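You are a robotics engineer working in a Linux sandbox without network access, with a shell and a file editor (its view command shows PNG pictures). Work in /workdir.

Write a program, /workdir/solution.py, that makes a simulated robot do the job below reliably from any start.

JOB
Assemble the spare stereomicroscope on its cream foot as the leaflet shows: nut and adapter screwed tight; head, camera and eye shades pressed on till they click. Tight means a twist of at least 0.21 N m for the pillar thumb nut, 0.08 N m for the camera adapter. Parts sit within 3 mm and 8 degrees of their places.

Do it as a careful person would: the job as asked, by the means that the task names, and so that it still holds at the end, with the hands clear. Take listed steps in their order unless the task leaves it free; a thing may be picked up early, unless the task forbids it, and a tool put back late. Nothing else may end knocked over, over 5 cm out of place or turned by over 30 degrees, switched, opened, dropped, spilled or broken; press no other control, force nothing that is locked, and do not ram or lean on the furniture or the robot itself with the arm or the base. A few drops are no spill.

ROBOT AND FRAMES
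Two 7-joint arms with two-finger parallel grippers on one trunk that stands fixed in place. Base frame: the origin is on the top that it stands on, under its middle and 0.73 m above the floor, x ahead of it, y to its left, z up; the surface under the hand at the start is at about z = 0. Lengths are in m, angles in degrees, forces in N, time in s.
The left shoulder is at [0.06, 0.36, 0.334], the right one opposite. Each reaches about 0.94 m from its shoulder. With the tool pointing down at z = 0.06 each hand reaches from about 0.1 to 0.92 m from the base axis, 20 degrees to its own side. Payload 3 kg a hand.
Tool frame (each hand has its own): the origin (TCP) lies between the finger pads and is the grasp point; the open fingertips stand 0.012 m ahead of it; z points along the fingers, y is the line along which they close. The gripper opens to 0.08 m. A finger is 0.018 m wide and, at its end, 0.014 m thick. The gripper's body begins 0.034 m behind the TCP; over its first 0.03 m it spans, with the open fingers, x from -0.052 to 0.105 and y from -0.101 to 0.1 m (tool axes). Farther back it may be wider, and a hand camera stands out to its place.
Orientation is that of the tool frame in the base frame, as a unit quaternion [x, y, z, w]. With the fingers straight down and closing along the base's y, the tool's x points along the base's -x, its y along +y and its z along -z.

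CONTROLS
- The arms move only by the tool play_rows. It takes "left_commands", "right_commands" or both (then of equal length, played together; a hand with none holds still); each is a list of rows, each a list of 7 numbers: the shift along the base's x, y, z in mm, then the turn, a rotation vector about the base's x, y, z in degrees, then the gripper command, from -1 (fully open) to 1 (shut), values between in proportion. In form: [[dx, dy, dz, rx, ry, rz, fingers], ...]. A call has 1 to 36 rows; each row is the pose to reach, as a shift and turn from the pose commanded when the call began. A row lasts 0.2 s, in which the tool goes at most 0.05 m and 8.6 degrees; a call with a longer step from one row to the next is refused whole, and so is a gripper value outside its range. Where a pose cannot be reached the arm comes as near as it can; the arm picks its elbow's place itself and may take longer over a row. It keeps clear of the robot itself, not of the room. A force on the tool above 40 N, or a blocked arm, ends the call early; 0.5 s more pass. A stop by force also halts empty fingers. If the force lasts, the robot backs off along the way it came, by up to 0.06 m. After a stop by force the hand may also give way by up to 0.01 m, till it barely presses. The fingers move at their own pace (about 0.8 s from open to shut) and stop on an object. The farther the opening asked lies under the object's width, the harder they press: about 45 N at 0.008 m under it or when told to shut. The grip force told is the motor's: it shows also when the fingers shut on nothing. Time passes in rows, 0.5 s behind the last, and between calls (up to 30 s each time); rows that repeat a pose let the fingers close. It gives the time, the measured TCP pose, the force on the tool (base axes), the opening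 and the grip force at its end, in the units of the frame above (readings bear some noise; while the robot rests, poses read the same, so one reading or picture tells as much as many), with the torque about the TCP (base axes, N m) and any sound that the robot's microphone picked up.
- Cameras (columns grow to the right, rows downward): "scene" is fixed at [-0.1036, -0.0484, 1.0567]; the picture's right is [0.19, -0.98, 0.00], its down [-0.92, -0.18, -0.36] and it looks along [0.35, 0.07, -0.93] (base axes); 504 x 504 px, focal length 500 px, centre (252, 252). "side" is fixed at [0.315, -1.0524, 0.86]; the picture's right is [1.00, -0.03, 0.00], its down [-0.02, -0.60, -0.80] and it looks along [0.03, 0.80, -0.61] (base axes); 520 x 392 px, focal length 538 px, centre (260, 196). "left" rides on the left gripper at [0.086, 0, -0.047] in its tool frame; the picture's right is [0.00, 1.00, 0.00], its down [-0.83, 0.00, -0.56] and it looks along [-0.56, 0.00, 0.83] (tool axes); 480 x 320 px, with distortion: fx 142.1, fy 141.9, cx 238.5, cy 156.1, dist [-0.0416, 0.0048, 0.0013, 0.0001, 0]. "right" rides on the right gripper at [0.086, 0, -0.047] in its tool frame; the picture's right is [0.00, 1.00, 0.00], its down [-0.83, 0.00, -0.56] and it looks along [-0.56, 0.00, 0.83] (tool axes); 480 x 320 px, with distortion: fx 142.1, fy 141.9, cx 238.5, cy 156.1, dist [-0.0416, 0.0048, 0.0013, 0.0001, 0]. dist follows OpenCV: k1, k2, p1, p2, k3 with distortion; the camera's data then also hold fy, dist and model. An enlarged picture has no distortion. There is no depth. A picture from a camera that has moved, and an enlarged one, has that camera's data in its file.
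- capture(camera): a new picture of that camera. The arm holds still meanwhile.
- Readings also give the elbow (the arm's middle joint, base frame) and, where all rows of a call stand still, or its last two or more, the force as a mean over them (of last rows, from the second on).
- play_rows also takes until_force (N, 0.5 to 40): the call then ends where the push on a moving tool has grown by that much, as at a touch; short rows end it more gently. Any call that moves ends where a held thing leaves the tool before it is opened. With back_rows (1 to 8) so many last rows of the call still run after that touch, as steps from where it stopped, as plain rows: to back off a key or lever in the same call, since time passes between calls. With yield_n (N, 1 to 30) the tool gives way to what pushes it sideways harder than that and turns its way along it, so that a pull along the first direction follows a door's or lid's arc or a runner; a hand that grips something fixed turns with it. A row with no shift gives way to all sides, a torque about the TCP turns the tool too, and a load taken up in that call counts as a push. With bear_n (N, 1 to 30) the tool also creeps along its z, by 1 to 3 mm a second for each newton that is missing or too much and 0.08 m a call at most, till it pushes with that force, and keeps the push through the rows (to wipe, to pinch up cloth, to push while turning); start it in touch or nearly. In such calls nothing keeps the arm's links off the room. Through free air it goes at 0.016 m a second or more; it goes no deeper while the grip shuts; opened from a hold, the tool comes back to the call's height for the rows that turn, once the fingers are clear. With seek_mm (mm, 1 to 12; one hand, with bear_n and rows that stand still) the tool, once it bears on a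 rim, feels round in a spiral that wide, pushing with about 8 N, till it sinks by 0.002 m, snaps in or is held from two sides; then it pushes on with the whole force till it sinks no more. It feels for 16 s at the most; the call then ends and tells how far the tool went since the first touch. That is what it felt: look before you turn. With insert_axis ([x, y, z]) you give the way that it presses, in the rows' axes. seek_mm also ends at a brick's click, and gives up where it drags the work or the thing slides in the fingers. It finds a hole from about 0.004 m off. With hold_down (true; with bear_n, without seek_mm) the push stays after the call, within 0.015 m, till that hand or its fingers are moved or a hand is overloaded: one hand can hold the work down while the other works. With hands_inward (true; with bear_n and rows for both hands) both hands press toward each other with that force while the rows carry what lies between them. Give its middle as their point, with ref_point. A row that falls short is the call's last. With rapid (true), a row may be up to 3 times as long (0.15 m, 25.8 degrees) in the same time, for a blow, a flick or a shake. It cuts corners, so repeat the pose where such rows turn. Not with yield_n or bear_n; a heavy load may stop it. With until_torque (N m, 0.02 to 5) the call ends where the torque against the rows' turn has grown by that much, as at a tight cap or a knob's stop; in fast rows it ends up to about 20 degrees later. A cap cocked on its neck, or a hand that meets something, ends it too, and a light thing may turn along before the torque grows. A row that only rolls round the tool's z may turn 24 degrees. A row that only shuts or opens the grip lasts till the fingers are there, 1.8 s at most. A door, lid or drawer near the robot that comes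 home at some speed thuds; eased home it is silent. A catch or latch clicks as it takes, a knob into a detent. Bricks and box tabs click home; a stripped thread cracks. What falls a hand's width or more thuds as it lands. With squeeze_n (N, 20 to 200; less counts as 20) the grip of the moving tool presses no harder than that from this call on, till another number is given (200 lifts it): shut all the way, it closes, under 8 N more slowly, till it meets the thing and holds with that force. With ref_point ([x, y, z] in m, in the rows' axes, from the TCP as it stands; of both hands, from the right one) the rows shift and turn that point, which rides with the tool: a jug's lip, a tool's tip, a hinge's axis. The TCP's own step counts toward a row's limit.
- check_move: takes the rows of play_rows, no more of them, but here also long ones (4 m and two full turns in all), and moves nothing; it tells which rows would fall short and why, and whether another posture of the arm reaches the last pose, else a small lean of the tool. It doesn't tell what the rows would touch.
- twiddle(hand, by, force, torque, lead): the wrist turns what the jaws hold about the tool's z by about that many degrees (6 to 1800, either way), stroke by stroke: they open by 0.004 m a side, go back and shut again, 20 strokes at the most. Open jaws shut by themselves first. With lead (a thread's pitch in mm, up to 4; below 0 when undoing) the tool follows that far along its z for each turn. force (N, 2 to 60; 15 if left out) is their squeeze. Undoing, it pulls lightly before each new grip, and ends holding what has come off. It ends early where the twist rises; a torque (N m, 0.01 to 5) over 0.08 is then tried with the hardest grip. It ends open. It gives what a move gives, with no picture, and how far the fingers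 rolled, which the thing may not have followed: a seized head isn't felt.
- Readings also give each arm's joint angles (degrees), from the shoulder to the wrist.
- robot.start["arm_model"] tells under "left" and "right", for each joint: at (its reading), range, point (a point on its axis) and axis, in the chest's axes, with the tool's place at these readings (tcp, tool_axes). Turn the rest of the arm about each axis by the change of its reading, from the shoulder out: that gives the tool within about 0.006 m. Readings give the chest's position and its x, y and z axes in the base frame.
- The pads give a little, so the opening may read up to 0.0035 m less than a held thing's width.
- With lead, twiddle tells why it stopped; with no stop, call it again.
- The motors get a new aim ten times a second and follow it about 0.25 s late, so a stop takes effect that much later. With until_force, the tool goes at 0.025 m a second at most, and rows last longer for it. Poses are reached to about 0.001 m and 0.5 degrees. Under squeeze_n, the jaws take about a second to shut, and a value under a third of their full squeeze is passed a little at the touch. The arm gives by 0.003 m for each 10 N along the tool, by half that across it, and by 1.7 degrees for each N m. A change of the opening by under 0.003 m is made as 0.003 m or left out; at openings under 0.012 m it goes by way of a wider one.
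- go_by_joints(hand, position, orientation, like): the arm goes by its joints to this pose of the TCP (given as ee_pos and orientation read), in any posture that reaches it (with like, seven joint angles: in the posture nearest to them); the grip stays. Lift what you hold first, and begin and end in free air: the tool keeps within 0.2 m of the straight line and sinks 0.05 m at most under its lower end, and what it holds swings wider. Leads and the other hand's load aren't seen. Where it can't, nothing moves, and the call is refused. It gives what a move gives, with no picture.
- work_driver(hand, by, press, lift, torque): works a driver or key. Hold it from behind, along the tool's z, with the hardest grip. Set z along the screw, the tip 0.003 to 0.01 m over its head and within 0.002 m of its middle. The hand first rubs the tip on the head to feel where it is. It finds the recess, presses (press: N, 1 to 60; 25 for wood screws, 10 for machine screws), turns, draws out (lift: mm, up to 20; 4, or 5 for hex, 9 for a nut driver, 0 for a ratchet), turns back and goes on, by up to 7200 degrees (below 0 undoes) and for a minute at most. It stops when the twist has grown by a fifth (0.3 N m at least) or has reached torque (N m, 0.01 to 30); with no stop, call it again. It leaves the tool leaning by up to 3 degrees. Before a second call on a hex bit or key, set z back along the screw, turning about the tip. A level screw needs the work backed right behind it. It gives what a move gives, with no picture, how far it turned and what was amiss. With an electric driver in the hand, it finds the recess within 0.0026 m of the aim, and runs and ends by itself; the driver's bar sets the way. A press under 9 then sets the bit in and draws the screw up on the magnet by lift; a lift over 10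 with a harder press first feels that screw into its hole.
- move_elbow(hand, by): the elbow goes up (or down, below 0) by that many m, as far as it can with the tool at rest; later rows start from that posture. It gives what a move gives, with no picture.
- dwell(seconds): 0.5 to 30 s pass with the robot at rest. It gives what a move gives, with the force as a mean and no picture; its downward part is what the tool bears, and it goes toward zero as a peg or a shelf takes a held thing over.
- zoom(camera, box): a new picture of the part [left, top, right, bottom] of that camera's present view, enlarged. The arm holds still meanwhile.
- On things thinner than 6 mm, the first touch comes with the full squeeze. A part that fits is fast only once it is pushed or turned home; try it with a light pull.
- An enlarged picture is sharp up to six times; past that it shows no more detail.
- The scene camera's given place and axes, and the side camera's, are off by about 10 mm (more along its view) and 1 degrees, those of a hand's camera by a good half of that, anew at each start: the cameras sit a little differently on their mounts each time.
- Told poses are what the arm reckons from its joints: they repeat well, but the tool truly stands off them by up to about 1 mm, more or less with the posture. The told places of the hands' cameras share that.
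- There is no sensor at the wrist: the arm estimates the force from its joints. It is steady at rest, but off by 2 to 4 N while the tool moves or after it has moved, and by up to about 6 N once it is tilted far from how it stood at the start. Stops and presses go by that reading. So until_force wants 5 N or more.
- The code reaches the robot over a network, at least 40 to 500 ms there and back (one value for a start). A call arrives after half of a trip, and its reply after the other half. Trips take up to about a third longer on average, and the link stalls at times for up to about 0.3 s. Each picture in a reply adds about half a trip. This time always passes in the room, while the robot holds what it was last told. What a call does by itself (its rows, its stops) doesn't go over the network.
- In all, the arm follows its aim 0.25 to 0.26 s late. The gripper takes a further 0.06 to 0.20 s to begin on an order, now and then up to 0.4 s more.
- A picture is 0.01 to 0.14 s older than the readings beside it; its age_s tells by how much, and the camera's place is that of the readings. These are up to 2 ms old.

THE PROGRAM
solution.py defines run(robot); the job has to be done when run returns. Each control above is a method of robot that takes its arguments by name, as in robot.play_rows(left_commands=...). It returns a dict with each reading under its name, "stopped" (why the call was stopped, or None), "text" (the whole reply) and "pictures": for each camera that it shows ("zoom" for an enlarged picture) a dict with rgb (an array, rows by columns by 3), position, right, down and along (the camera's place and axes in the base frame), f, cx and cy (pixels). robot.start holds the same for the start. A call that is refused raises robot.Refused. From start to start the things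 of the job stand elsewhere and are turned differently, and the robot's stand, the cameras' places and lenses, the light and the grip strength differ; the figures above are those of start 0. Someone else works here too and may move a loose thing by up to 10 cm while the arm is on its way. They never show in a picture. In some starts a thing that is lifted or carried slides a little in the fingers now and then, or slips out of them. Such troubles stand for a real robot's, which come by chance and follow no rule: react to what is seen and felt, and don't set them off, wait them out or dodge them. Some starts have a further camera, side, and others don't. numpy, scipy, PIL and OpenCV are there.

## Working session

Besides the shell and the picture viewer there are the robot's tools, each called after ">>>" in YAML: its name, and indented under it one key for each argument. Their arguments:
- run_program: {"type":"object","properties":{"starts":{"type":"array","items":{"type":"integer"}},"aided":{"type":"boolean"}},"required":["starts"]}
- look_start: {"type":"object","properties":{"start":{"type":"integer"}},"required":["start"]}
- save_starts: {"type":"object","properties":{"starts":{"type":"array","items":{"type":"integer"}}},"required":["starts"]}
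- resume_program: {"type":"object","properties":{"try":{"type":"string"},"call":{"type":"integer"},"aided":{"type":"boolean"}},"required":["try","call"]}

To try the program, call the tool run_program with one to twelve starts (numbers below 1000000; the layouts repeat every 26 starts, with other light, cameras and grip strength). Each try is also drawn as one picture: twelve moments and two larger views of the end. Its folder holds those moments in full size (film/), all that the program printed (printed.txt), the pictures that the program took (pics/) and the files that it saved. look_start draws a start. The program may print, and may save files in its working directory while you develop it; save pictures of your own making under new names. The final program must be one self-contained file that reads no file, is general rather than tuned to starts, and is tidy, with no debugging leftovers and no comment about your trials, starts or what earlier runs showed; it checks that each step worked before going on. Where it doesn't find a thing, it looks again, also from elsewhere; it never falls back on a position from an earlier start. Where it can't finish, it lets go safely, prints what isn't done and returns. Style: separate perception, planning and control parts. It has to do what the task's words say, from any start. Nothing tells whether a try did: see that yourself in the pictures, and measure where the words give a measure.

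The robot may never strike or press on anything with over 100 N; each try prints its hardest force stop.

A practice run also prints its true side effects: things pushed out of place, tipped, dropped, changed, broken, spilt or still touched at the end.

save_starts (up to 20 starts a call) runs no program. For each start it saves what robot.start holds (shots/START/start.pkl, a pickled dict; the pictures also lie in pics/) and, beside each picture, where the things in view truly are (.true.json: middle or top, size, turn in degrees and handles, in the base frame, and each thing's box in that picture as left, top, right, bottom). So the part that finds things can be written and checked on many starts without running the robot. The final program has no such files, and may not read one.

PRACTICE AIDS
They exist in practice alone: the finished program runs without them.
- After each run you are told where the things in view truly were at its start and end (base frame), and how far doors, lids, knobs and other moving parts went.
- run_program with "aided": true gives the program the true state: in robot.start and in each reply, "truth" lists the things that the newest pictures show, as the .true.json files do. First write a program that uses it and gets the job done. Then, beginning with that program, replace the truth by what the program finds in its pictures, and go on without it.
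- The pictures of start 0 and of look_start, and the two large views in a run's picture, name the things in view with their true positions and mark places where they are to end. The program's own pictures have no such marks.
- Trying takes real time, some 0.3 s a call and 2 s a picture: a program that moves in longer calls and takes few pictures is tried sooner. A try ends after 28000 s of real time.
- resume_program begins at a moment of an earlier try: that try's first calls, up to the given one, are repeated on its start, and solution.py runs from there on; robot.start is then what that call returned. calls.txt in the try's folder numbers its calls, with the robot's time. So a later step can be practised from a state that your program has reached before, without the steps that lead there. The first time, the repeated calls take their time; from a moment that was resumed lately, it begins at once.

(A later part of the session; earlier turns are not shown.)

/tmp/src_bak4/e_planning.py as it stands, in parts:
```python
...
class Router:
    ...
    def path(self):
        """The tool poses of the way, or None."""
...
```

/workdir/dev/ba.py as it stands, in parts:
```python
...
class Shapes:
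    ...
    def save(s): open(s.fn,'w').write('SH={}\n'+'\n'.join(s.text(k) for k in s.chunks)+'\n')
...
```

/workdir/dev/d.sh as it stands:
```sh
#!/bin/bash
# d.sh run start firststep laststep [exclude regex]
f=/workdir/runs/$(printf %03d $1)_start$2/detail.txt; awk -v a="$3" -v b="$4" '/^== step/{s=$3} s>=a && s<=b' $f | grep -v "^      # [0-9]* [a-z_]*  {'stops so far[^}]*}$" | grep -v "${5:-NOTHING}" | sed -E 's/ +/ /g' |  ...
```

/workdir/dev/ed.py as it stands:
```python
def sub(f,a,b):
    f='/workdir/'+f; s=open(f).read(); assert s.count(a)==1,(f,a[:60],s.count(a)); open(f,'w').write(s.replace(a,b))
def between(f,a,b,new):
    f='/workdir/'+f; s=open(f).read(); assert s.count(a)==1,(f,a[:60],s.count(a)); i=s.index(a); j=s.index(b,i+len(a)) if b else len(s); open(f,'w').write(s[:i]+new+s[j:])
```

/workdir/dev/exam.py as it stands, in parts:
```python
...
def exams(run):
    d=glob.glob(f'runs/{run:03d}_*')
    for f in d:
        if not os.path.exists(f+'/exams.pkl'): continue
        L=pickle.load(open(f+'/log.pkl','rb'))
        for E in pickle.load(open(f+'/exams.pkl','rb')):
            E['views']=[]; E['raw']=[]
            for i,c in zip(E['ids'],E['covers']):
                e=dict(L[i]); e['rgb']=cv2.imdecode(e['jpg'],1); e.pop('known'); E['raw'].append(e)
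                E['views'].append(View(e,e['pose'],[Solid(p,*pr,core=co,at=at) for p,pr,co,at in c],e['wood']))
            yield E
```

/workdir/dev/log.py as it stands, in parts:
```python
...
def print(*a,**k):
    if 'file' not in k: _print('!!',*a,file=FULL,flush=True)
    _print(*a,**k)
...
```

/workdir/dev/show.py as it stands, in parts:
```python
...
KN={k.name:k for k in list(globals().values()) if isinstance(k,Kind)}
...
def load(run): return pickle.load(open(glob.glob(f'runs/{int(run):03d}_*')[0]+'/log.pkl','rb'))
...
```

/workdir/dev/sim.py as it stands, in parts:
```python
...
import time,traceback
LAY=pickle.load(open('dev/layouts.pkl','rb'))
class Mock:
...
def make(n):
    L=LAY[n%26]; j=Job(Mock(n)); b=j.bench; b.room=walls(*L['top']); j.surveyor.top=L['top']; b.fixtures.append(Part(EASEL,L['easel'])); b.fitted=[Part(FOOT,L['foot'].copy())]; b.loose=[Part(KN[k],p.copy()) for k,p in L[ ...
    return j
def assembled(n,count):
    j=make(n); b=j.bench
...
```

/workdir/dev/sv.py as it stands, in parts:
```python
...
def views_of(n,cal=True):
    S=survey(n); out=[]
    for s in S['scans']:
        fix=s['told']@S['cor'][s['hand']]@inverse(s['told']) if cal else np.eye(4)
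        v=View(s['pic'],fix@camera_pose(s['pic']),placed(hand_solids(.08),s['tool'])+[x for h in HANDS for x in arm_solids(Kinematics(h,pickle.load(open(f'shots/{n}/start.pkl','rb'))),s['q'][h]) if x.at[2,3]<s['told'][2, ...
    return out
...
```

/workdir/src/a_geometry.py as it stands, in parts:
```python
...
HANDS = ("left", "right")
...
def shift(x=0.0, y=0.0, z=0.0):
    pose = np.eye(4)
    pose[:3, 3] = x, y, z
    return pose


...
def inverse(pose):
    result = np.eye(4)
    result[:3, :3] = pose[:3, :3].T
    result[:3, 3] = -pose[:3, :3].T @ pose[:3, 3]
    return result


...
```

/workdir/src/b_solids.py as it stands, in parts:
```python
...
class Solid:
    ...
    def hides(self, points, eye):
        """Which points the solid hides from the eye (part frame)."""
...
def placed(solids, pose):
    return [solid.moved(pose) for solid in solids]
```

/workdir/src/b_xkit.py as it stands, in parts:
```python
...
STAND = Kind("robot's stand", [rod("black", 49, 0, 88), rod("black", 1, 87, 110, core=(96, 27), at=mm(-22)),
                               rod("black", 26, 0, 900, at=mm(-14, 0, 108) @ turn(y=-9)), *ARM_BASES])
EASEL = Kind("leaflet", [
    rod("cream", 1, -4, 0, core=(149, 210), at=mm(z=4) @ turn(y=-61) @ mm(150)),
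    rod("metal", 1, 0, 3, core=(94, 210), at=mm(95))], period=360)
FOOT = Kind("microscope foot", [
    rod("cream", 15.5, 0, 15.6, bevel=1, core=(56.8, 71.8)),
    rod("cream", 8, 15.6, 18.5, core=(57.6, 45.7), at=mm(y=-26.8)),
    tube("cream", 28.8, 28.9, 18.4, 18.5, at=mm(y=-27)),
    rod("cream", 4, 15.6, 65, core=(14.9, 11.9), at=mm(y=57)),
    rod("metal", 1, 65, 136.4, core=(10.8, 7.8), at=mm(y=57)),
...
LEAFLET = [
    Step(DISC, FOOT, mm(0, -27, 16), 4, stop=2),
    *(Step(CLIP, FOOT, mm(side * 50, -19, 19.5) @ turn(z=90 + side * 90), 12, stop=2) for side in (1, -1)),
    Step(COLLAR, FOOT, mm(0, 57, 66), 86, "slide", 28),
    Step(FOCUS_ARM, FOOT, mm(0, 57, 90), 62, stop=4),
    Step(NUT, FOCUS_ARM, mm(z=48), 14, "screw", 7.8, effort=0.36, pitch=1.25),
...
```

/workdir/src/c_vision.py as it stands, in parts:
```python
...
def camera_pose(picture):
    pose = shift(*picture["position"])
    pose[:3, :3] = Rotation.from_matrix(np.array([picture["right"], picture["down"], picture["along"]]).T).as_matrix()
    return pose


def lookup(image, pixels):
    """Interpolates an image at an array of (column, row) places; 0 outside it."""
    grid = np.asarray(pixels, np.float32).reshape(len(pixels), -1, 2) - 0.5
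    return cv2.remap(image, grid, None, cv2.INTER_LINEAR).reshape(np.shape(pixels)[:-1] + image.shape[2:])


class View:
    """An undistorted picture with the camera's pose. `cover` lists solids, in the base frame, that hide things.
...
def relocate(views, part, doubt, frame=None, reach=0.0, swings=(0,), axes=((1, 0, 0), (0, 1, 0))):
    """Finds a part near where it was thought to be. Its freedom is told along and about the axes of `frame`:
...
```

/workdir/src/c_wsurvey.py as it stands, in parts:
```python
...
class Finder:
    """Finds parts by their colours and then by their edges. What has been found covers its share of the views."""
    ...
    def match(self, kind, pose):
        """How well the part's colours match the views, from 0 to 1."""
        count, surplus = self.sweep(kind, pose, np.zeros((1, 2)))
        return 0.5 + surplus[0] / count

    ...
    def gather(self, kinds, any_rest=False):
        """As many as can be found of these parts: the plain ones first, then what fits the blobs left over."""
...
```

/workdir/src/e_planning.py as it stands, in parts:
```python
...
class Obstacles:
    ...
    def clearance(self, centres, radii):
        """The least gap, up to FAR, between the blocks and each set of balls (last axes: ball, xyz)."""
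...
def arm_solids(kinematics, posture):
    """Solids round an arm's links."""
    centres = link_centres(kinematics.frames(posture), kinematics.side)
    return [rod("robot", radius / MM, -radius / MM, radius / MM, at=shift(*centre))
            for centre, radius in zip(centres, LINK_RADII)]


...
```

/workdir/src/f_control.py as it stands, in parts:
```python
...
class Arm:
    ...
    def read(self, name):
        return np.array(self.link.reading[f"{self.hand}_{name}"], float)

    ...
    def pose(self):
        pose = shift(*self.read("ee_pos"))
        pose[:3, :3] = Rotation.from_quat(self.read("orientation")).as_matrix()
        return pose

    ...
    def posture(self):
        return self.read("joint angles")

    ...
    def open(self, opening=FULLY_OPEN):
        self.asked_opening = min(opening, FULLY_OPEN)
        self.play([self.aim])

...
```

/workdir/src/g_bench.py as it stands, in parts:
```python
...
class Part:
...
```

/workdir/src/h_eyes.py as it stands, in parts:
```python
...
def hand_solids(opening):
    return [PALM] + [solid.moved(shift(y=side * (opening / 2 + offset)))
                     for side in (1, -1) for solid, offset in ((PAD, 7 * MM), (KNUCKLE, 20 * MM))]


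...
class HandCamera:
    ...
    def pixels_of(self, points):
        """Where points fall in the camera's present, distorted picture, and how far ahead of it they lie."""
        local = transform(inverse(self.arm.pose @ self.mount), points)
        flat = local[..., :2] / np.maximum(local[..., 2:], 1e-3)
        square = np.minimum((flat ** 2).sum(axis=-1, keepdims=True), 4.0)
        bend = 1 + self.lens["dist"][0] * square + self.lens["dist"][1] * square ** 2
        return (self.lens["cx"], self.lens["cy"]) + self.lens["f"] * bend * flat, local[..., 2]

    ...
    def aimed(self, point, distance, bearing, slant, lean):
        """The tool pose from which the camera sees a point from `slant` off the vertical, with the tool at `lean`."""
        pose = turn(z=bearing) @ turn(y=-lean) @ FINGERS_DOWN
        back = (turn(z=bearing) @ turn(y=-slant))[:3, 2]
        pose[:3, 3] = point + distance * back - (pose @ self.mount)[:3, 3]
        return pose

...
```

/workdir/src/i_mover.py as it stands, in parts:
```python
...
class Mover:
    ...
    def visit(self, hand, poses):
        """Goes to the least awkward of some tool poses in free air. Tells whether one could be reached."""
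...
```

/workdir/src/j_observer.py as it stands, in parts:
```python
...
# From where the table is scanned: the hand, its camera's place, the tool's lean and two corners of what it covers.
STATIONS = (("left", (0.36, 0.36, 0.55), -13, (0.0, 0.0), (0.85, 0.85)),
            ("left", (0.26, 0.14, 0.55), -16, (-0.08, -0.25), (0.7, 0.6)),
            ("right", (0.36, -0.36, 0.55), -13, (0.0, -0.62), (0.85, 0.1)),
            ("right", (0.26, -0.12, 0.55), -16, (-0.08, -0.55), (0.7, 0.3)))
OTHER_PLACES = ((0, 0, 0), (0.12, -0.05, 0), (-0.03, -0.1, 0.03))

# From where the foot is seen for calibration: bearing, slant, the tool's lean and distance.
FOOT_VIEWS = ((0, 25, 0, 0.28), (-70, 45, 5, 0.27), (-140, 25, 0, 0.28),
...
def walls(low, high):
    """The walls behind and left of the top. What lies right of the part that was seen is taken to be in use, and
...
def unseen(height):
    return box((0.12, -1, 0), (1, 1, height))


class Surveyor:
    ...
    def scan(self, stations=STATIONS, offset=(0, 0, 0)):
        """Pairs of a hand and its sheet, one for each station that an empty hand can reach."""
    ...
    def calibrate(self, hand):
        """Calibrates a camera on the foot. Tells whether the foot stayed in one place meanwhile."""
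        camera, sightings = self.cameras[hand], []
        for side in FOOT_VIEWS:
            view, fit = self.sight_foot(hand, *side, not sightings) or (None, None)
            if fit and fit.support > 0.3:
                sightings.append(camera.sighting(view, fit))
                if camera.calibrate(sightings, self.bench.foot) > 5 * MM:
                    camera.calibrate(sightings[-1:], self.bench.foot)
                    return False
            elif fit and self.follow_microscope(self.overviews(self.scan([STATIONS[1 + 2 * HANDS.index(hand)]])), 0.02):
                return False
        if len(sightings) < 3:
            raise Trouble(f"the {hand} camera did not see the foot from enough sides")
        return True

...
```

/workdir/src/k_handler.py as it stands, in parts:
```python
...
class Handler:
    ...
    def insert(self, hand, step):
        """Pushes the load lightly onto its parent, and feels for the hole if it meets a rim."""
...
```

```bash
cd /workdir && cat > dev/cover.py <<'E'
# which table spots do the scan stations see?
import sys; A=sys.argv[1:]; sys.argv=sys.argv[:1]
exec(open('/workdir/dev/sim.py').read())
def coverage(j,stations,offset=(0,0,0)):
    xs,ys=np.arange(-.06,.72,.01),np.arange(-.62,.8,.01); P=np.array([(x,y,.005) for x in xs for y in ys]); out=[]
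    for hand,eye,lean,low,high in stations:
        cam=j.observer.cameras[hand]
        ok=j.mover.visit(hand,[cam.aimed(np.add(eye,offset),0,0,0,lean)]); print(hand,eye,lean,ok,j.mover.arms[hand].posture.round())
        if not ok: continue
        e=(cam.arm.pose@cam.mount)[:3,3]; px,d=cam.pixels_of(P)
        seen=(d>0)&((px>0)&(px<cam.size*(1,.64))).all(1)&((P[:,:2]>low)&(P[:,:2]<high)).all(1)
        links=[s for arm in j.mover.arms.values() for s in arm_solids(arm.kinematics,arm.posture)]
        for s in [l for l in links if l.at[2,3]<eye[2]-.1]+STAND.solids+placed(hand_solids(.08),cam.arm.pose):
            seen[seen]=~s.hides(P[seen],e)
        out.append(seen.reshape(len(xs),len(ys)))
    inside=Obstacles(Part(STAND,np.eye(4)).blocks).clearance(P[:,None],0.)<.004
    return np.array(out),inside.reshape(len(xs),len(ys)),xs,ys
def draw(c,inside,xs,ys):
    n=c.sum(0); im=np.zeros(n.shape+(3,),'u1'); im[n==0]=(255,0,0); im[n==1]=(230,230,0); im[n>1]=(0,160,0); im[inside]=(90,90,90)
    return cv2.resize(im[::-1,::-1],None,fx=6,fy=6,interpolation=0)
if __name__=='__main__':
    j=make(14); j.bench.room=[unseen(.3)]+walls((-.08,-.6),(.7,.55))
    extra=eval(A[0]) if A else ()
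    a=draw(*coverage(j,STATIONS)); b=draw(*coverage(j,STATIONS+tuple(extra)))
    Image.fromarray(np.vstack([a,b])).save('m.png')
E
OMP_NUM_THREADS=1 python3 dev/cover.py '(("left",(0.2,0.5,0.55),-16,(-0.08,0.38),(0.3,0.85)),("right",(0.2,-0.5,0.55),-16,(-0.08,-0.62),(0.3,-0.38)))'
```

```text
left (0.36, 0.36, 0.55) -13 False [  0. -45.   0. 120.   0. 105.   0.]
left (0.26, 0.14, 0.55) -16 False [  0. -45.   0. 120.   0. 105.   0.]
right (0.36, -0.36, 0.55) -13 False [  0. -45.   0. 120.   0. 105.   0.]
right (0.26, -0.12, 0.55) -16 False [  0. -45.   0. 120.   0. 105.   0.]Traceback (most recent call last):
  File "/workdir/dev/cover.py", line 24, in <module>
    a=draw(*coverage(j,STATIONS)); b=draw(*coverage(j,STATIONS+tuple(extra)))
  File "/workdir/dev/cover.py", line 19, in draw
    n=c.sum(0); im=np.zeros(n.shape+(3,),'u1'); im[n==0]=(255,0,0); im[n==1]=(230,230,0); im[n>1]=(0,160,0); im[inside]=(90,90,90)
                                                                                                             ~~^^^^^^^^
IndexError: too many indices for array: array is 1-dimensional, but 2 were indexed
```

View /workdir/m.png

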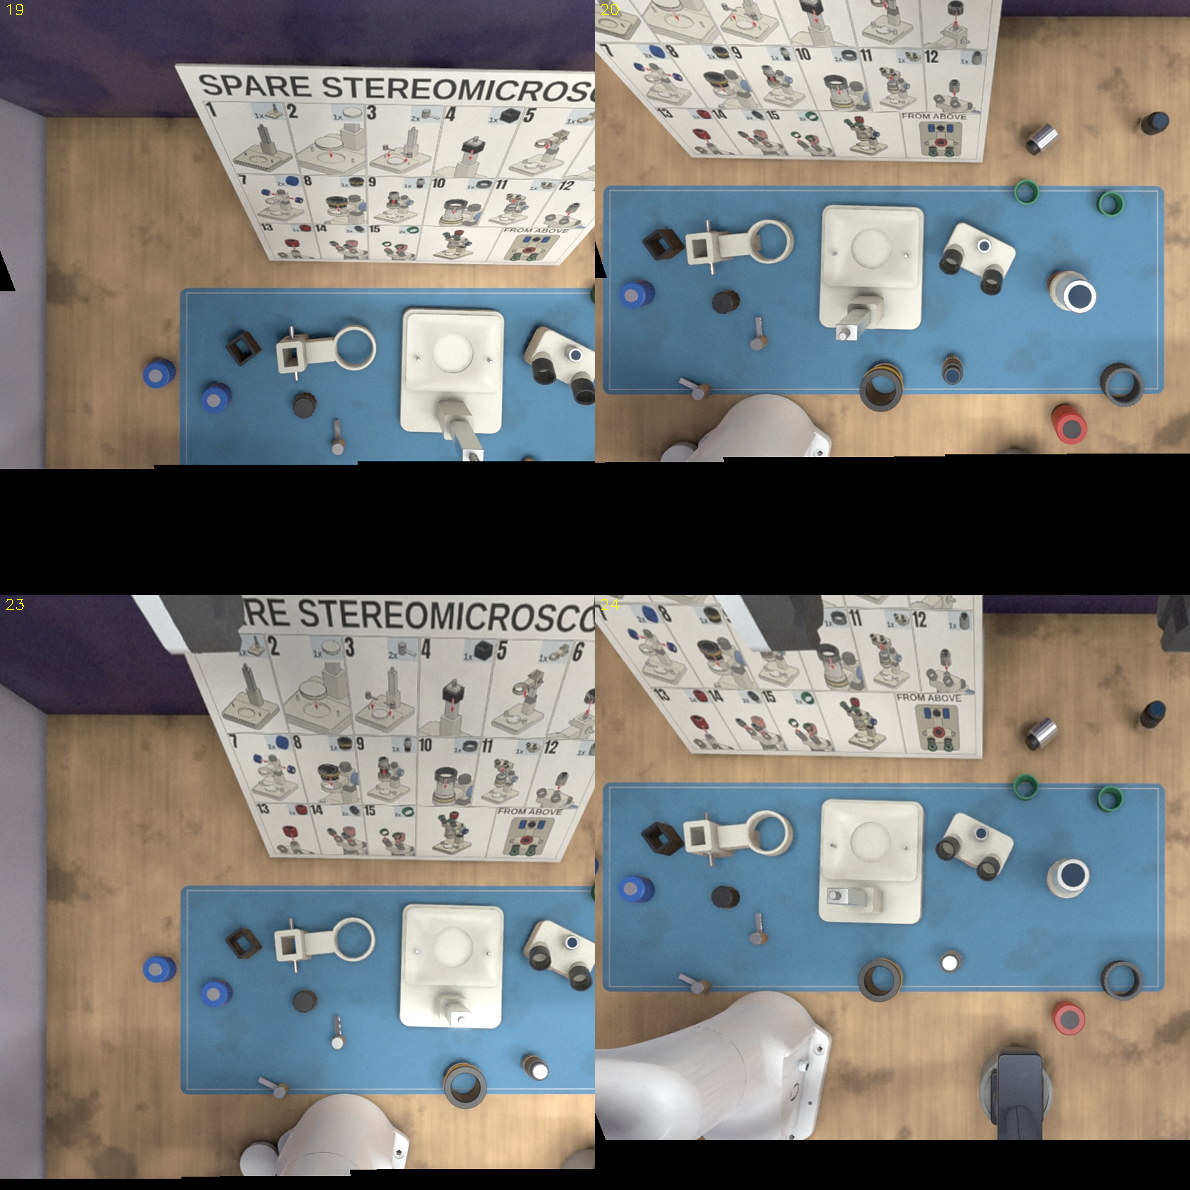

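```bash
cd /workdir && sed -i 's/j=make(14); j.bench.room=.*/j=make(int(A[1]) if len(A)>1 else 14)/' dev/cover.py && OMP_NUM_THREADS=1 python3 dev/cover.py '(("left",(0.2,0.5,0.55),-16,(-0.08,0.38),(0.3,0.85)),("right",(0.2,-0.5,0.55),-16,(-0.08,-0.62),(0.3,-0.38)))'; cat src/d_kinematics.py | sed -n 1,95p
```

```text
left (0.36, 0.36, 0.55) -13 False [  0. -45.   0. 120.   0. 105.   0.]
left (0.26, 0.14, 0.55) -16 True [-21. -24.  -4.  60. -21. 157. -43.]
right (0.36, -0.36, 0.55) -13 False [  0. -45.   0. 120.   0. 105.   0.]
right (0.26, -0.12, 0.55) -16 False [  0. -45.   0. 120.   0. 105.   0.]
left (0.36, 0.36, 0.55) -13 False [  0. -45.   0. 120.  -0. 105.  -0.]
left (0.26, 0.14, 0.55) -16 True [-21. -24.  -4.  60. -21. 157. -43.]
right (0.36, -0.36, 0.55) -13 False [  0. -45.   0. 120.   0. 105.   0.]
right (0.26, -0.12, 0.55) -16 False [  0. -45.   0. 120.   0. 105.   0.]
left (0.2, 0.5, 0.55) -16 False [  0. -45.   0. 120.  -0. 105.  -0.]
right (0.2, -0.5, 0.55) -16 True [-29. -22.   5.  55. -15. 161. -39.]
# ======================================================================================
# Planning: the arms' kinematics
# ======================================================================================

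UPPER_ARM, FOREARM, ELBOW_OFFSET, WRIST_OFFSET, WRIST_TO_TCP = 0.316, 0.384, 0.0825, 0.088, 0.207
LINKS = ((0, 0, 0), (0, 0, -90), (0, UPPER_ARM, 90), (ELBOW_OFFSET, 0, 90),
         (-ELBOW_OFFSET, FOREARM, -90), (0, 0, 90), (WRIST_OFFSET, 0, 90))
LINK_POSES = np.array([turn(x=twist) @ shift(reach, 0, rise) for reach, rise, twist in LINKS])


def spins(radians):
    """Poses that turn about z, one for each of the angles."""
    poses = np.zeros(np.shape(radians) + (4, 4))
    poses[..., 0, 0] = poses[..., 1, 1] = np.cos(radians)
    poses[..., 1, 0] = np.sin(radians)
    poses[..., 0, 1] = -poses[..., 1, 0]
    poses[..., 2, 2] = poses[..., 3, 3] = 1
    return poses


class Kinematics:
    """Forward and inverse kinematics of one arm. A posture holds the seven joint readings."""

    def __init__(self, hand, start):
        model = start["arm_model"][hand]
        self.side = side = 1 if hand == "right" else -1
        self.signs = np.array([side, 1, side, -1, side, -1, side])
        self.zeros = np.array([0, 0, 0, 0, 0, 180, 0])
        self.low, self.high = np.array(model["range"]).T
        self.shoulder = shift(*np.add(start["chest position"], model["point"][0]))
        self.mount = shift(z=WRIST_TO_TCP) @ turn(z=180)

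    def frames(self, postures):
        """The poses of the seven links and of the tool, for any array of postures."""
        joints = spins(np.radians(self.signs * postures + self.zeros))
        frames = [self.shoulder]
        for index, link in enumerate(LINK_POSES):
            frames.append(frames[-1] @ link @ joints[..., index, :, :])
        return np.stack(frames[1:] + [frames[-1] @ self.mount], axis=-3)

    def tool(self, postures):
        return self.frames(postures)[..., -1, :, :]

    def slack(self, postures):
        """How many degrees the joint nearest to its end has left."""
        return np.minimum(postures - self.low, self.high - postures).min(axis=-1)

    def roll(self, posture):
        """How many degrees the last joint has turned the tool about its z from the middle of its range."""
        return self.signs[6] * (posture[6] - (self.low[6] + self.high[6]) / 2)

    def postures(self, tool, step=4.0):
        """Postures that reach a tool pose, sampled along the last joint's range."""
        last = np.radians(self.signs[6] * np.arange(self.low[6], self.high[6], step))
        wrist = tool @ inverse(self.mount) @ spins(-last) @ inverse(LINK_POSES[6])
        span = wrist[:, :3, 3] - self.shoulder[:3, 3]
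        a, upper, fore = ELBOW_OFFSET, UPPER_ARM, FOREARM
        along, across = 2 * (upper * fore - a * a), -2 * a * (upper + fore)
        cosine = ((span ** 2).sum(1) - 2 * a * a - upper ** 2 - fore ** 2) / np.hypot(along, across)
        elbow = np.arctan2(across, along) - np.arccos(np.clip(cosine, -1, 1))
        side = a * np.cos(elbow) + upper * np.sin(elbow) - a
        ahead = upper * np.cos(elbow) - a * np.sin(elbow) + fore
        x, y, z = np.einsum("nij,ni->jn", wrist[:, :3, :3], span)
        valid = (np.abs(cosine) < 1) & (np.abs(z) < np.abs(side))
        first_roll = np.arcsin(np.clip(z / side, -1, 1))
        found = []
        for roll in (first_roll, np.pi - first_roll):
            bend = np.arctan2(ahead, side * np.cos(roll)) - np.arctan2(y, x)
            lower = LINK_POSES[3] @ spins(elbow) @ LINK_POSES[4] @ spins(roll) @ LINK_POSES[5] @ spins(bend)
            r = wrist[:, :3, :3] @ lower[:, :3, :3].transpose(0, 2, 1)
            for flip in (1, -1):
                found.append(np.stack([
                    np.arctan2(flip * r[:, 1, 2], flip * r[:, 0, 2]),
                    flip * np.arccos(np.clip(r[:, 2, 2], -1, 1)),
                    np.arctan2(flip * r[:, 2, 1], -flip * r[:, 2, 0]),
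                    elbow, roll, bend, last], axis=1)[valid])
        middle = (self.low + self.high) / 2
        postures = middle + wrap((np.degrees(np.concatenate(found)) - self.zeros) * self.signs - middle)
        return postures[self.slack(postures) > 0]

    def track(self, postures, tool):
        """Where the least joint motion takes each posture when the tool goes to a nearby pose."""
        for attempt in range(4):
            frames = self.frames(postures)
            now, axes, points = frames[:, -1], frames[:, :7, :3, 2], frames[:, :7, :3, 3]
            miss = np.hstack([tool[:3, 3] - now[:, :3, 3],
                              np.cross(now[:, :3, :3], tool[None, :3, :3], axis=1).sum(2) / 2])
            if attempt == 3:
                return postures, np.abs(miss).max(axis=1) < 0.002
            jacobian = np.concatenate([np.cross(axes, now[:, None, :3, 3] - points), axes], axis=2)
            square = jacobian.transpose(0, 2, 1) @ jacobian + 1e-4 * np.eye(6)
            step = (jacobian @ np.linalg.solve(square, miss[..., None]))[..., 0]
            postures = postures + self.signs * np.degrees(step)
```

View /workdir/m.png

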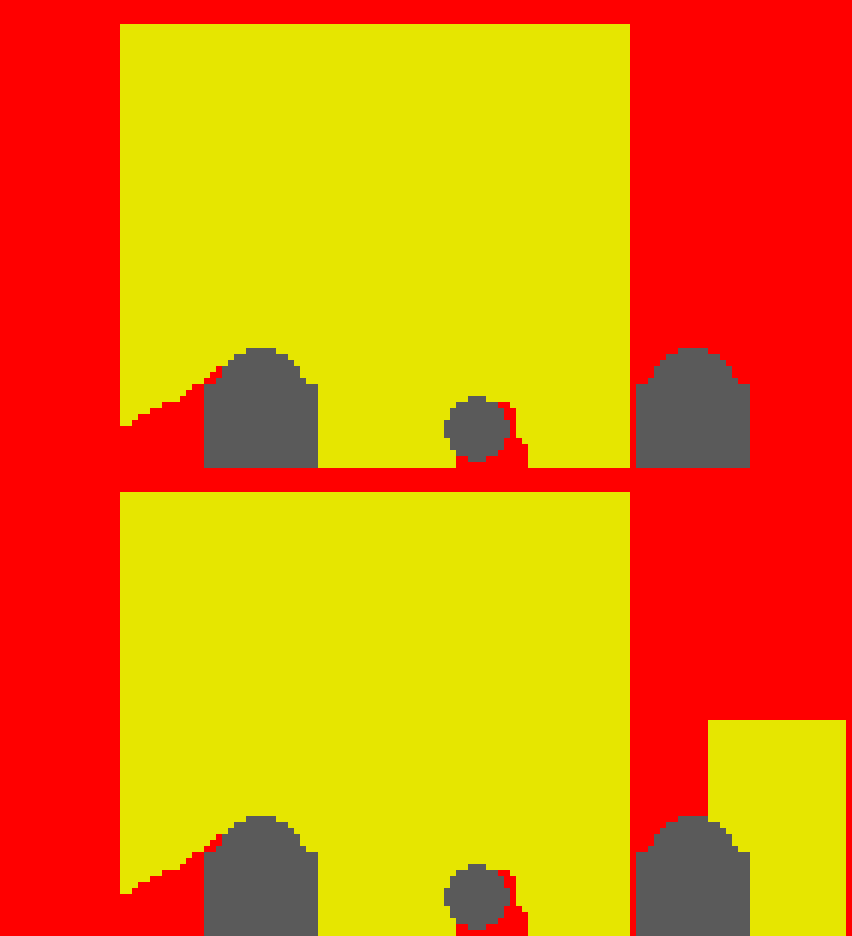

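```bash
cd /workdir && python3 - <<'E'
import sys; sys.path.insert(0,'dev')
from ed import *
sub('dev/sim.py',"    return j\ndef assembled","""    S=pickle.load(open(f'/workdir/shots/{n%13}/start.pkl','rb'))
    for h,c in j.observer.cameras.items():
        T=shift(*S[h+'_ee_pos']); T[:3,:3]=Rotation.from_quat(S[h+'_orientation']).as_matrix(); c.told_mounts=[inverse(T)@camera_pose(c.lens)]
    return j\ndef assembled""")
E
OMP_NUM_THREADS=1 python3 dev/cover.py '(("left",(0.2,0.5,0.55),-16,(-0.08,0.38),(0.3,0.85)),("right",(0.2,-0.5,0.55),-16,(-0.08,-0.62),(0.3,-0.38)))'
```

```text
left (0.36, 0.36, 0.55) -13 True [ -0. -24.  -0. 119.  -0.  98.  -0.]
left (0.26, 0.14, 0.55) -16 True [ 30. -29.   3. 124.  10.  99.  32.]
right (0.36, -0.36, 0.55) -13 True [ -0. -24.   0. 119.  -0.  98.  -0.]
right (0.26, -0.12, 0.55) -16 True [ 30. -27.   5. 122.  11.  98.  34.]
left (0.36, 0.36, 0.55) -13 True [ -3. -24.   2. 119.   1.  98.  -1.]
left (0.26, 0.14, 0.55) -16 True [ 31. -29.   2. 124.  10.  99.  33.]
right (0.36, -0.36, 0.55) -13 True [ -3. -25.   2. 119.   1.  98.  -1.]
right (0.26, -0.12, 0.55) -16 True [ 32. -27.   3. 122.  10.  98.  35.]
left (0.2, 0.5, 0.55) -16 True [-23. -45.  -3. 135.  -9. 105. -26.]
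right (0.2, -0.5, 0.55) -16 True [-23. -45.  -3. 135.  -9. 105. -26.]
```

View /workdir/m.png

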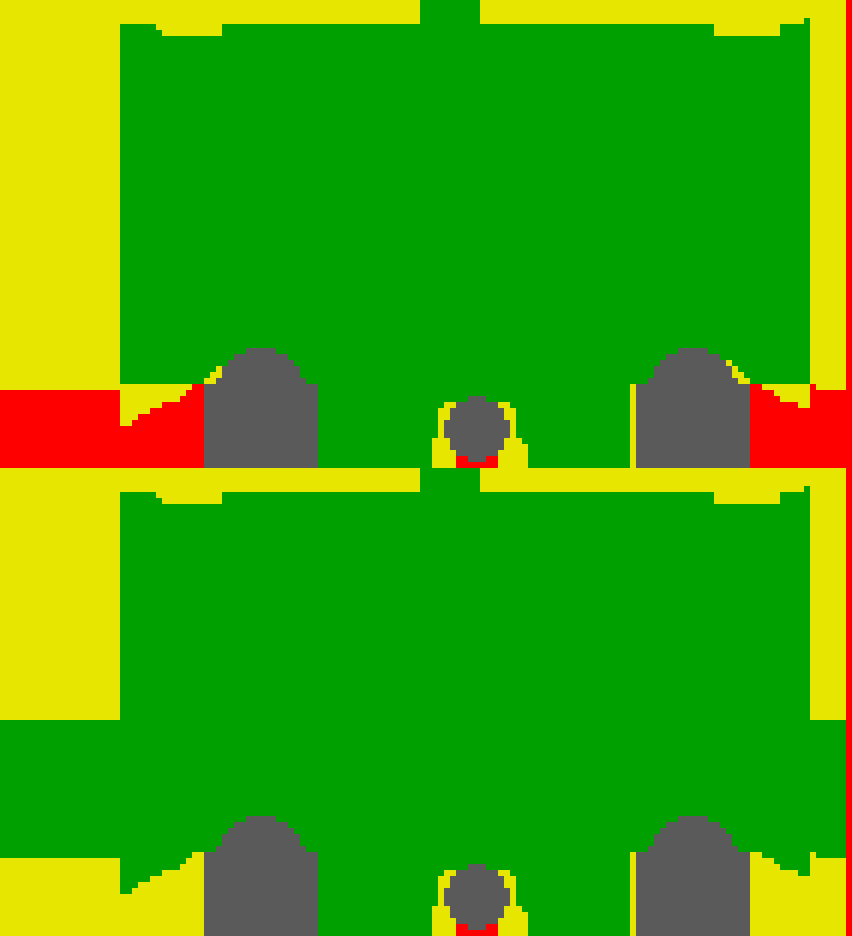

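```bash
cd /workdir && python3 - <<'E'
import sys; sys.path.insert(0,'dev')
from ed import *
between('src/j_observer.py','STATIONS = ((','OTHER_PLACES =','''STATIONS = (("left", (0.36, 0.36, 0.55), -13, (0.0, 0.0), (0.85, 0.85)),
            ("left", (0.2, 0.5, 0.55), -16, (-0.08, 0.38), (0.3, 0.85)),
            ("left", (0.26, 0.14, 0.55), -16, (-0.08, -0.25), (0.7, 0.6)),
            ("right", (0.36, -0.36, 0.55), -13, (0.0, -0.62), (0.85, 0.1)),
            ("right", (0.2, -0.5, 0.55), -16, (-0.08, -0.62), (0.3, -0.38)),
            ("right", (0.26, -0.12, 0.55), -16, (-0.08, -0.55), (0.7, 0.3)))
''')
sub('src/j_observer.py','''        camera, sightings = self.cameras[hand], []
        for side''','''        camera, sightings = self.cameras[hand], []
        middle = [station for station in STATIONS if station[0] == hand][-1]
        for side''')
sub('src/j_observer.py','self.scan([STATIONS[1 + 2 * HANDS.index(hand)]])','self.scan([middle])')
E
cat dev/t_find.py; W=260 dev/d.sh 52 14 -1 0 | head -5; ls runs/05[345]_start14; grep -a "loose\|scan" runs/05[345]_start14/detail.txt | cut -c1-700
```

```text
exec(open('/workdir/dev/sv.py').read())
ims=[]
for n in map(int,sys.argv[1:]):
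    t=time.time(); V=views_of(n,False); top=bench_top(V); F=Finder(V,[Part(STAND,np.eye(4))],top)
    m,e0=F.locate(EASEL,np.eye(4),(.52,.05),.25,np.arange(-24,25,6))
    foot=[p for v in V[1:3] for p in Finder([v],[Part(STAND,np.eye(4)),Part(EASEL,e0)],top).gather([FOOT])]; t1=time.time()
    V=views_of(n); F=Finder(V,[Part(STAND,np.eye(4)),Part(FOOT,survey(n)['foot'])],top); m,e=F.locate(EASEL,np.eye(4),e0[:2,3],.05,heading(e0)+np.arange(-8,9,4)); easel=Part(EASEL,e); F.note([easel])
    P=F.gather([s.kind for s in LEAFLET]); T=true_parts(n); bad=[]
    for q in T:
        if q.kind is FOOT: continue
        c=[p for p in P if p.kind is q.kind]; p=min(c,key=lambda p:np.linalg.norm(p.centre-q.centre),default=None)
        d=np.linalg.norm(p.centre-q.centre)*1000 if p else 999
        a=(abs(wrap(heading(inverse(q.pose)@p.pose),q.kind.period)) if q.kind.period else angle_between(p.pose[:3,2],q.pose[:3,2])) if p else 0
        if d>3 or a>5: bad.append((q.kind.name,round(d),round(a)))
    print(n,'easel',round(m,2),tw(inverse(e)@e0)[[0,1,5]],'foot',[(tw(inverse(survey(n)['foot'])@f.pose)[[0,1,5]].tolist()) for f in foot],len(P),bad,round(t1-t,1),round(time.time()-t1,1))
    ims+=[draw(v,[easel]+P) for v in V]
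montage(ims[:8],4,'m.png',.55)
runs/053_start14:
pics

runs/054_start14:
calls.txt
detail.txt
film
film.png
log.pkl
pics
printed.txt
solution.py
state.pkl

runs/055_start14:
calls.txt
detail.txt
film
film.png
log.pkl
pics
printed.txt
solution.py
state.pkl
runs/054_start14/detail.txt:loose 16 [('focus wheel', 314, 621), ('stop collar', 350, 499), ('zoom ring', 148, -154), ('stage clip', 222, 367), ('focus arm', 351, 377), ('stage clip', 145, 460), ('focus wheel', 279, 539), ('pillar thumb nut', 267, 413), ('camera', 96, -74), ('binocular head', 331, 55), ('eye shade', 407, -136), ('light ring', 151, 187), ('eye shade', 424, -16), ('zoom objective', 290, -67), ('eyepiece', 176, 89), ('camera adapter', 497, -37)] missing ['stage disc', 'eyepiece'] top [-0.08 -0.61  0.68  0.79] easel [array([471.7, 256.7,  -1.1])]
runs/054_start14/detail.txt:scan (0.12, -0.05, 0) [19, 20, 21, 22]
runs/054_start14/detail.txt:scan (-0.03, -0.1, 0.03) [23, 24, 25, 26]
runs/055_start14/detail.txt:loose 17 [('zoom ring', 148, -154), ('stage clip', 221, 366), ('focus wheel', 313, 621), ('stop collar', 349, 500), ('camera', 96, -75), ('pillar thumb nut', 266, 413), ('focus arm', 350, 377), ('focus wheel', 277, 539), ('stage clip', 144, 460), ('binocular head', 332, 55), ('zoom objective', 289, -67), ('eye shade', 407, -136), ('light ring', 151, 186), ('eye shade', 424, -16), ('camera adapter', 497, -37), ('eyepiece', 176, 88), ('eyepiece', 517, -190)] missing ['stage disc'] top [-0.08 -0.61  0.68  0.79] easel [array([471.8, 256.5,  -0.9])]
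runs/055_start14/detail.txt:loose 18 [('camera adapter', 497, -37)] missing [] top [-0.08 -0.61  0.68  0.79] easel [array([471.8, 256.5,  -0.9])]
runs/055_start14/detail.txt:    v23 find_loose eyepiece [-0.4 -0.6 -0.  -0.  -0.  -0. ] 0.69 
runs/055_start14/detail.txt:    v24 find_loose eyepiece [-0.1  0.3 -0.   0.   0.  -0. ] 0.67 
runs/055_start14/detail.txt:    v26 find_loose stage disc [  2.1 -11.8  -0.   -0.    0.   -0. ] 0.07 
runs/055_start14/detail.txt:loose 18 [('camera adapter', 497, -37)] missing [] top [-0.08 -0.61  0.68  0.79] easel [array([471.8, 256.5,  -0.9])]
runs/055_start14/detail.txt:    v31 find_loose stage disc [  5.7 -12.3  -0.    0.    0.    0. ] 0.08 
runs/055_start14/detail.txt:loose 18 [('camera adapter', 497, -37)] missing [] top [-0.08 -0.61  0.68  0.79] easel [array([471.8, 256.5,  -0.9])]
runs/055_start14/detail.txt:    v36 find_loose stage disc [  9.1 -12.5  -0.    0.    0.    0. ] 0.05 awk: fatal: cannot open file `/workdir/runs/052_start14/detail.txt' for reading: No such file or directory
```

```bash
cd /workdir && cat dev/sv.py; cat dev/pic.py; python3 - <<'E'
import pickle
L=pickle.load(open('/workdir/runs/054_start14/log.pkl','rb'))
print([(i,e['call'],e['known'] is not None) for i,e in enumerate(L)])
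E
```

```text
exec(open('/workdir/dev/show.py').read().split("if __name__")[0])
import json,time
def survey(n): return pickle.load(open(sorted(glob.glob(f'runs/02[78]_start{n}/survey.pkl'))[-1],'rb'))
def things(n):
    seen={}
    for f in glob.glob(f'/workdir/shots/{n}/pics/*.true.json'):
        for t in json.load(open(f))['things']: seen[(t['name'],tuple(t['centre']))]=t
    return list(seen.values())
def views_of(n,cal=True):
    S=survey(n); out=[]
    for s in S['scans']:
        fix=s['told']@S['cor'][s['hand']]@inverse(s['told']) if cal else np.eye(4)
        v=View(s['pic'],fix@camera_pose(s['pic']),placed(hand_solids(.08),s['tool'])+[x for h in HANDS for x in arm_solids(Kinematics(h,pickle.load(open(f'shots/{n}/start.pkl','rb'))),s['q'][h]) if x.at[2,3]<s['told'][2,3]-.1],wood_tone(s['pic'])); v.raw=s['pic']['rgb']; v.hand=s['hand']; out.append(v)
    return out
OFF={'stage clip':mm(-13.5),'focus arm':mm(y=47.4),'binocular head':mm(y=7.2),'camera adapter':mm(z=14.2)@turn(y=-90)@mm(z=-20.5)}
ALIAS={'blue focus wheel':'focus wheel','yellow-banded light ring':'light ring','ribbed zoom ring':'zoom ring'}
def true_parts(n):
    return [Part(KN[ALIAS.get(t['name'],t['name'])],shift(*t['centre'][:2])@turn(z=t['yaw'])@OFF.get(t['name'],np.eye(4))) for t in things(n) if ALIAS.get(t['name'],t['name']) in KN]

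def draw(v,parts,gain=1.2):
    im=np.clip(255*(v.raw/255*gain)**.8,0,255).astype('u1'); c=v.cover; v.cover=[]
    for p in parts:
        for u,w in (v.outline(p.kind.solids,p.pose,5)[1]).astype(int): im[w:w+2,u:u+2]=(255,0,0)
    v.cover=c; return im
# pic.py run start id[,id..] [cols] [scale] [raw]
exec(open('/workdir/dev/show.py').read().split("if __name__")[0])
L=pickle.load(open(f'runs/{int(sys.argv[1]):03d}_start{sys.argv[2]}/log.pkl','rb')); ims=[]
for i in sys.argv[3].split(','):
    e=dict(L[int(i)]); e['rgb']=cv2.imdecode(e['jpg'],1); e.pop('known')
    if len(sys.argv)>6: e['items']={}
    im=overlay(e,float(sys.argv[5]) if len(sys.argv)>5 else 1); ims.append(im)
montage(ims,int(sys.argv[4]) if len(sys.argv)>4 else 3,'m.png')
[(0, 21, True), (1, 32, True), (2, 45, True), (3, 58, True), (4, 63, False), (5, 66, False), (6, 71, False), (7, 73, False), (8, 76, False), (9, 78, False), (10, 87, False), (11, 92, False), (12, 95, False), (13, 97, False), (14, 102, False), (15, 102, True), (16, 102, True), (17, 102, True), (18, 102, True), (19, 140, True), (20, 140, True), (21, 140, True), (22, 140, True), (23, 183, True), (24, 183, True), (25, 183, True), (26, 183, True)]
```

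```bash
cd /workdir && cat > dev/t_merit.py <<'E'
# merits of true and false candidates with joint and with separate fits
exec(open('/workdir/dev/sv.py').read())
LAY=pickle.load(open('dev/layouts.pkl','rb'))
def logviews(run,ids):
    L=pickle.load(open(glob.glob(f'runs/{run:03d}_*')[0]+'/log.pkl','rb')); V=[]
    for i in ids:
        e=dict(L[i]); e['rgb']=cv2.imdecode(e['jpg'],1); V.append(View(e,e['pose'],(),e['wood']))
    return V
REC=[]
_sh=Finder.sharpen
def sh(s,kind,rest,pose,step,turning):
    m,p=_sh(s,kind,rest,pose,step,turning)
    if m>.08:
        fits=[relocate([v],Part(kind,p),(2,2,.3,.1,.1,1)) for v in s.views]; c=sum(f.count for f in fits)
        REC.append((kind,p,m,sum(f.count*f.support for f in fits)/max(c,1)*s.match(kind,p),s.match(kind,p)))
    return m,p
Finder.sharpen=sh
for n in map(int,sys.argv[1:]):
    V=views_of(n) if n<13 else logviews(54,range(15,19)); L=LAY[n]; REC.clear()
    F=Finder(V,[Part(STAND,np.eye(4)),Part(FOOT,L['foot']),Part(EASEL,L['easel'])],L['top']); P=F.gather([s.kind for s in LEAFLET])
    T=[Part(KN[k],p) for k,p in L['loose']]; good={}; wrong=[]; ghost=[]
    for kind,p,m,m2,c in REC:
        q=Part(kind,p); d=[np.linalg.norm((q.centre-t.centre)[:2]) for t in T]; i=np.argmin(d)
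        if T[i].kind is kind and d[i]<.006: good[i]=max(good.get(i,(0,)),(round(m,2),round(m2,2),kind.name[:6]))
        elif d[i]>.03: ghost.append((round(m,2),round(m2,2),kind.name[:6]))
        else: wrong.append((i,m,m2,kind.name[:6]))
    marg=[min([(round(good[i][k]/w[1+k],2),good[i][2],w[3]) for w in wrong for i in [w[0]] if i in good],default=None) for k in(0,1)]
    f=lambda x:str(x).replace('np.float64','').replace('np.float32','')
    print(n,len(P),'low',f(sorted(good.values())[:2]),'ghost',f(sorted(ghost)[-2:]),'ratio',f(marg),flush=True)
E
export OMP_NUM_THREADS=1 OPENBLAS_NUM_THREADS=1; (python3 dev/t_merit.py 14 0 1 2 3 4 5 > /tmp/a.txt 2>&1 & python3 dev/t_merit.py 6 7 8 9 10 11 12 > /tmp/b.txt 2>&1; wait); cat /tmp/a.txt /tmp/b.txt | cut -c1-260
```

```text
14 16 low [((0.18), (0.26), 'eyepie'), ((0.34), (0.41), 'camera')] ghost [((0.35), (0.35), 'camera'), ((0.35), (0.35), 'camera')] ratio [((1.55), 'focus ', 'camera'), ((1.59), 'focus ', 'camera')]
0 18 low [((0.36), (0.4), 'eyepie'), ((0.36), (0.46), 'eye sh')] ghost [((0.11), (0.1), 'camera'), ((0.12), (0.14), 'eyepie')] ratio [((1.49), 'camera', 'stage '), ((1.81), 'camera', 'stage ')]
1 18 low [((0.36), (0.39), 'eyepie'), ((0.4), (0.45), 'eyepie')] ghost [((0.13), (0.15), 'camera'), ((0.15), (0.16), 'camera')] ratio [((1.96), 'camera', 'stage '), ((1.84), 'camera', 'stage ')]
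2 18 low [((0.28), (0.28), 'eyepie'), ((0.34), (0.39), 'stop c')] ghost [((0.15), (0.14), 'stop c'), ((0.18), (0.18), 'eyepie')] ratio [((1.86), 'light ', 'zoom r'), ((1.8), 'camera', 'stage ')]
3 18 low [((0.41), (0.43), 'eyepie'), ((0.41), (0.48), 'stage ')] ghost [((0.12), (0.12), 'pillar'), ((0.13), (0.15), 'camera')] ratio [((1.56), 'camera', 'camera'), ((1.54), 'camera', 'camera')]
4 18 low [((0.34), (0.46), 'focus '), ((0.36), (0.48), 'zoom o')] ghost [((0.14), (0.14), 'pillar'), ((0.14), (0.17), 'camera')] ratio [((1.22), 'camera', 'stage '), ((1.31), 'camera', 'stage ')]
5 18 low [((0.31), (0.38), 'stage '), ((0.38), (0.42), 'eyepie')] ghost [((0.15), (0.2), 'pillar'), ((0.2), (0.2), 'eyepie')] ratio [((1.85), 'eyepie', 'pillar'), ((1.74), 'eyepie', 'pillar')]
6 18 low [((0.41), (0.43), 'eyepie'), ((0.47), (0.59), 'pillar')] ghost [((0.12), (0.14), 'eyepie'), ((0.15), (0.14), 'stage ')] ratio [((1.67), 'camera', 'stage '), ((1.53), 'camera', 'stage ')]
7 18 low [((0.35), (0.43), 'eyepie'), ((0.4), (0.51), 'camera')] ghost [((0.18), (0.2), 'eyepie'), ((0.19), (0.19), 'stage ')] ratio [((1.7), 'camera', 'stage '), ((2.06), 'camera', 'stage ')]
8 18 low [((0.25), (0.33), 'eyepie'), ((0.32), (0.31), 'eyepie')] ghost [((0.17), (0.17), 'camera'), ((0.17), (0.17), 'eyepie')] ratio [((1.42), 'camera', 'camera'), ((1.35), 'eyepie', 'pillar')]
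9 18 low [((0.24), (0.34), 'stage '), ((0.27), (0.45), 'light ')] ghost [((0.2), (0.21), 'pillar'), ((0.23), (0.26), 'eyepie')] ratio [((1.35), 'eyepie', 'pillar'), ((1.39), 'eyepie', 'pillar')]
10 18 low [((0.39), (0.39), 'eyepie'), ((0.42), (0.53), 'stage ')] ghost [((0.24), (0.29), 'camera'), ((0.28), (0.29), 'stage ')] ratio [((1.36), 'camera', 'stage '), ((1.3), 'camera', 'stage ')]
11 18 low [((0.33), (0.37), 'eyepie'), ((0.36), (0.42), 'eyepie')] ghost [((0.18), (0.18), 'camera'), ((0.2), (0.21), 'camera')] ratio [((1.78), 'eyepie', 'pillar'), ((2.0), 'camera', 'stage ')]
12 18 low [((0.29), (0.34), 'eyepie'), ((0.39), (0.45), 'stage ')] ghost [((0.11), (0.13), 'stage '), ((0.13), (0.14), 'eyepie')] ratio [((1.79), 'camera', 'stage '), ((1.63), 'camera', 'stage ')]
```

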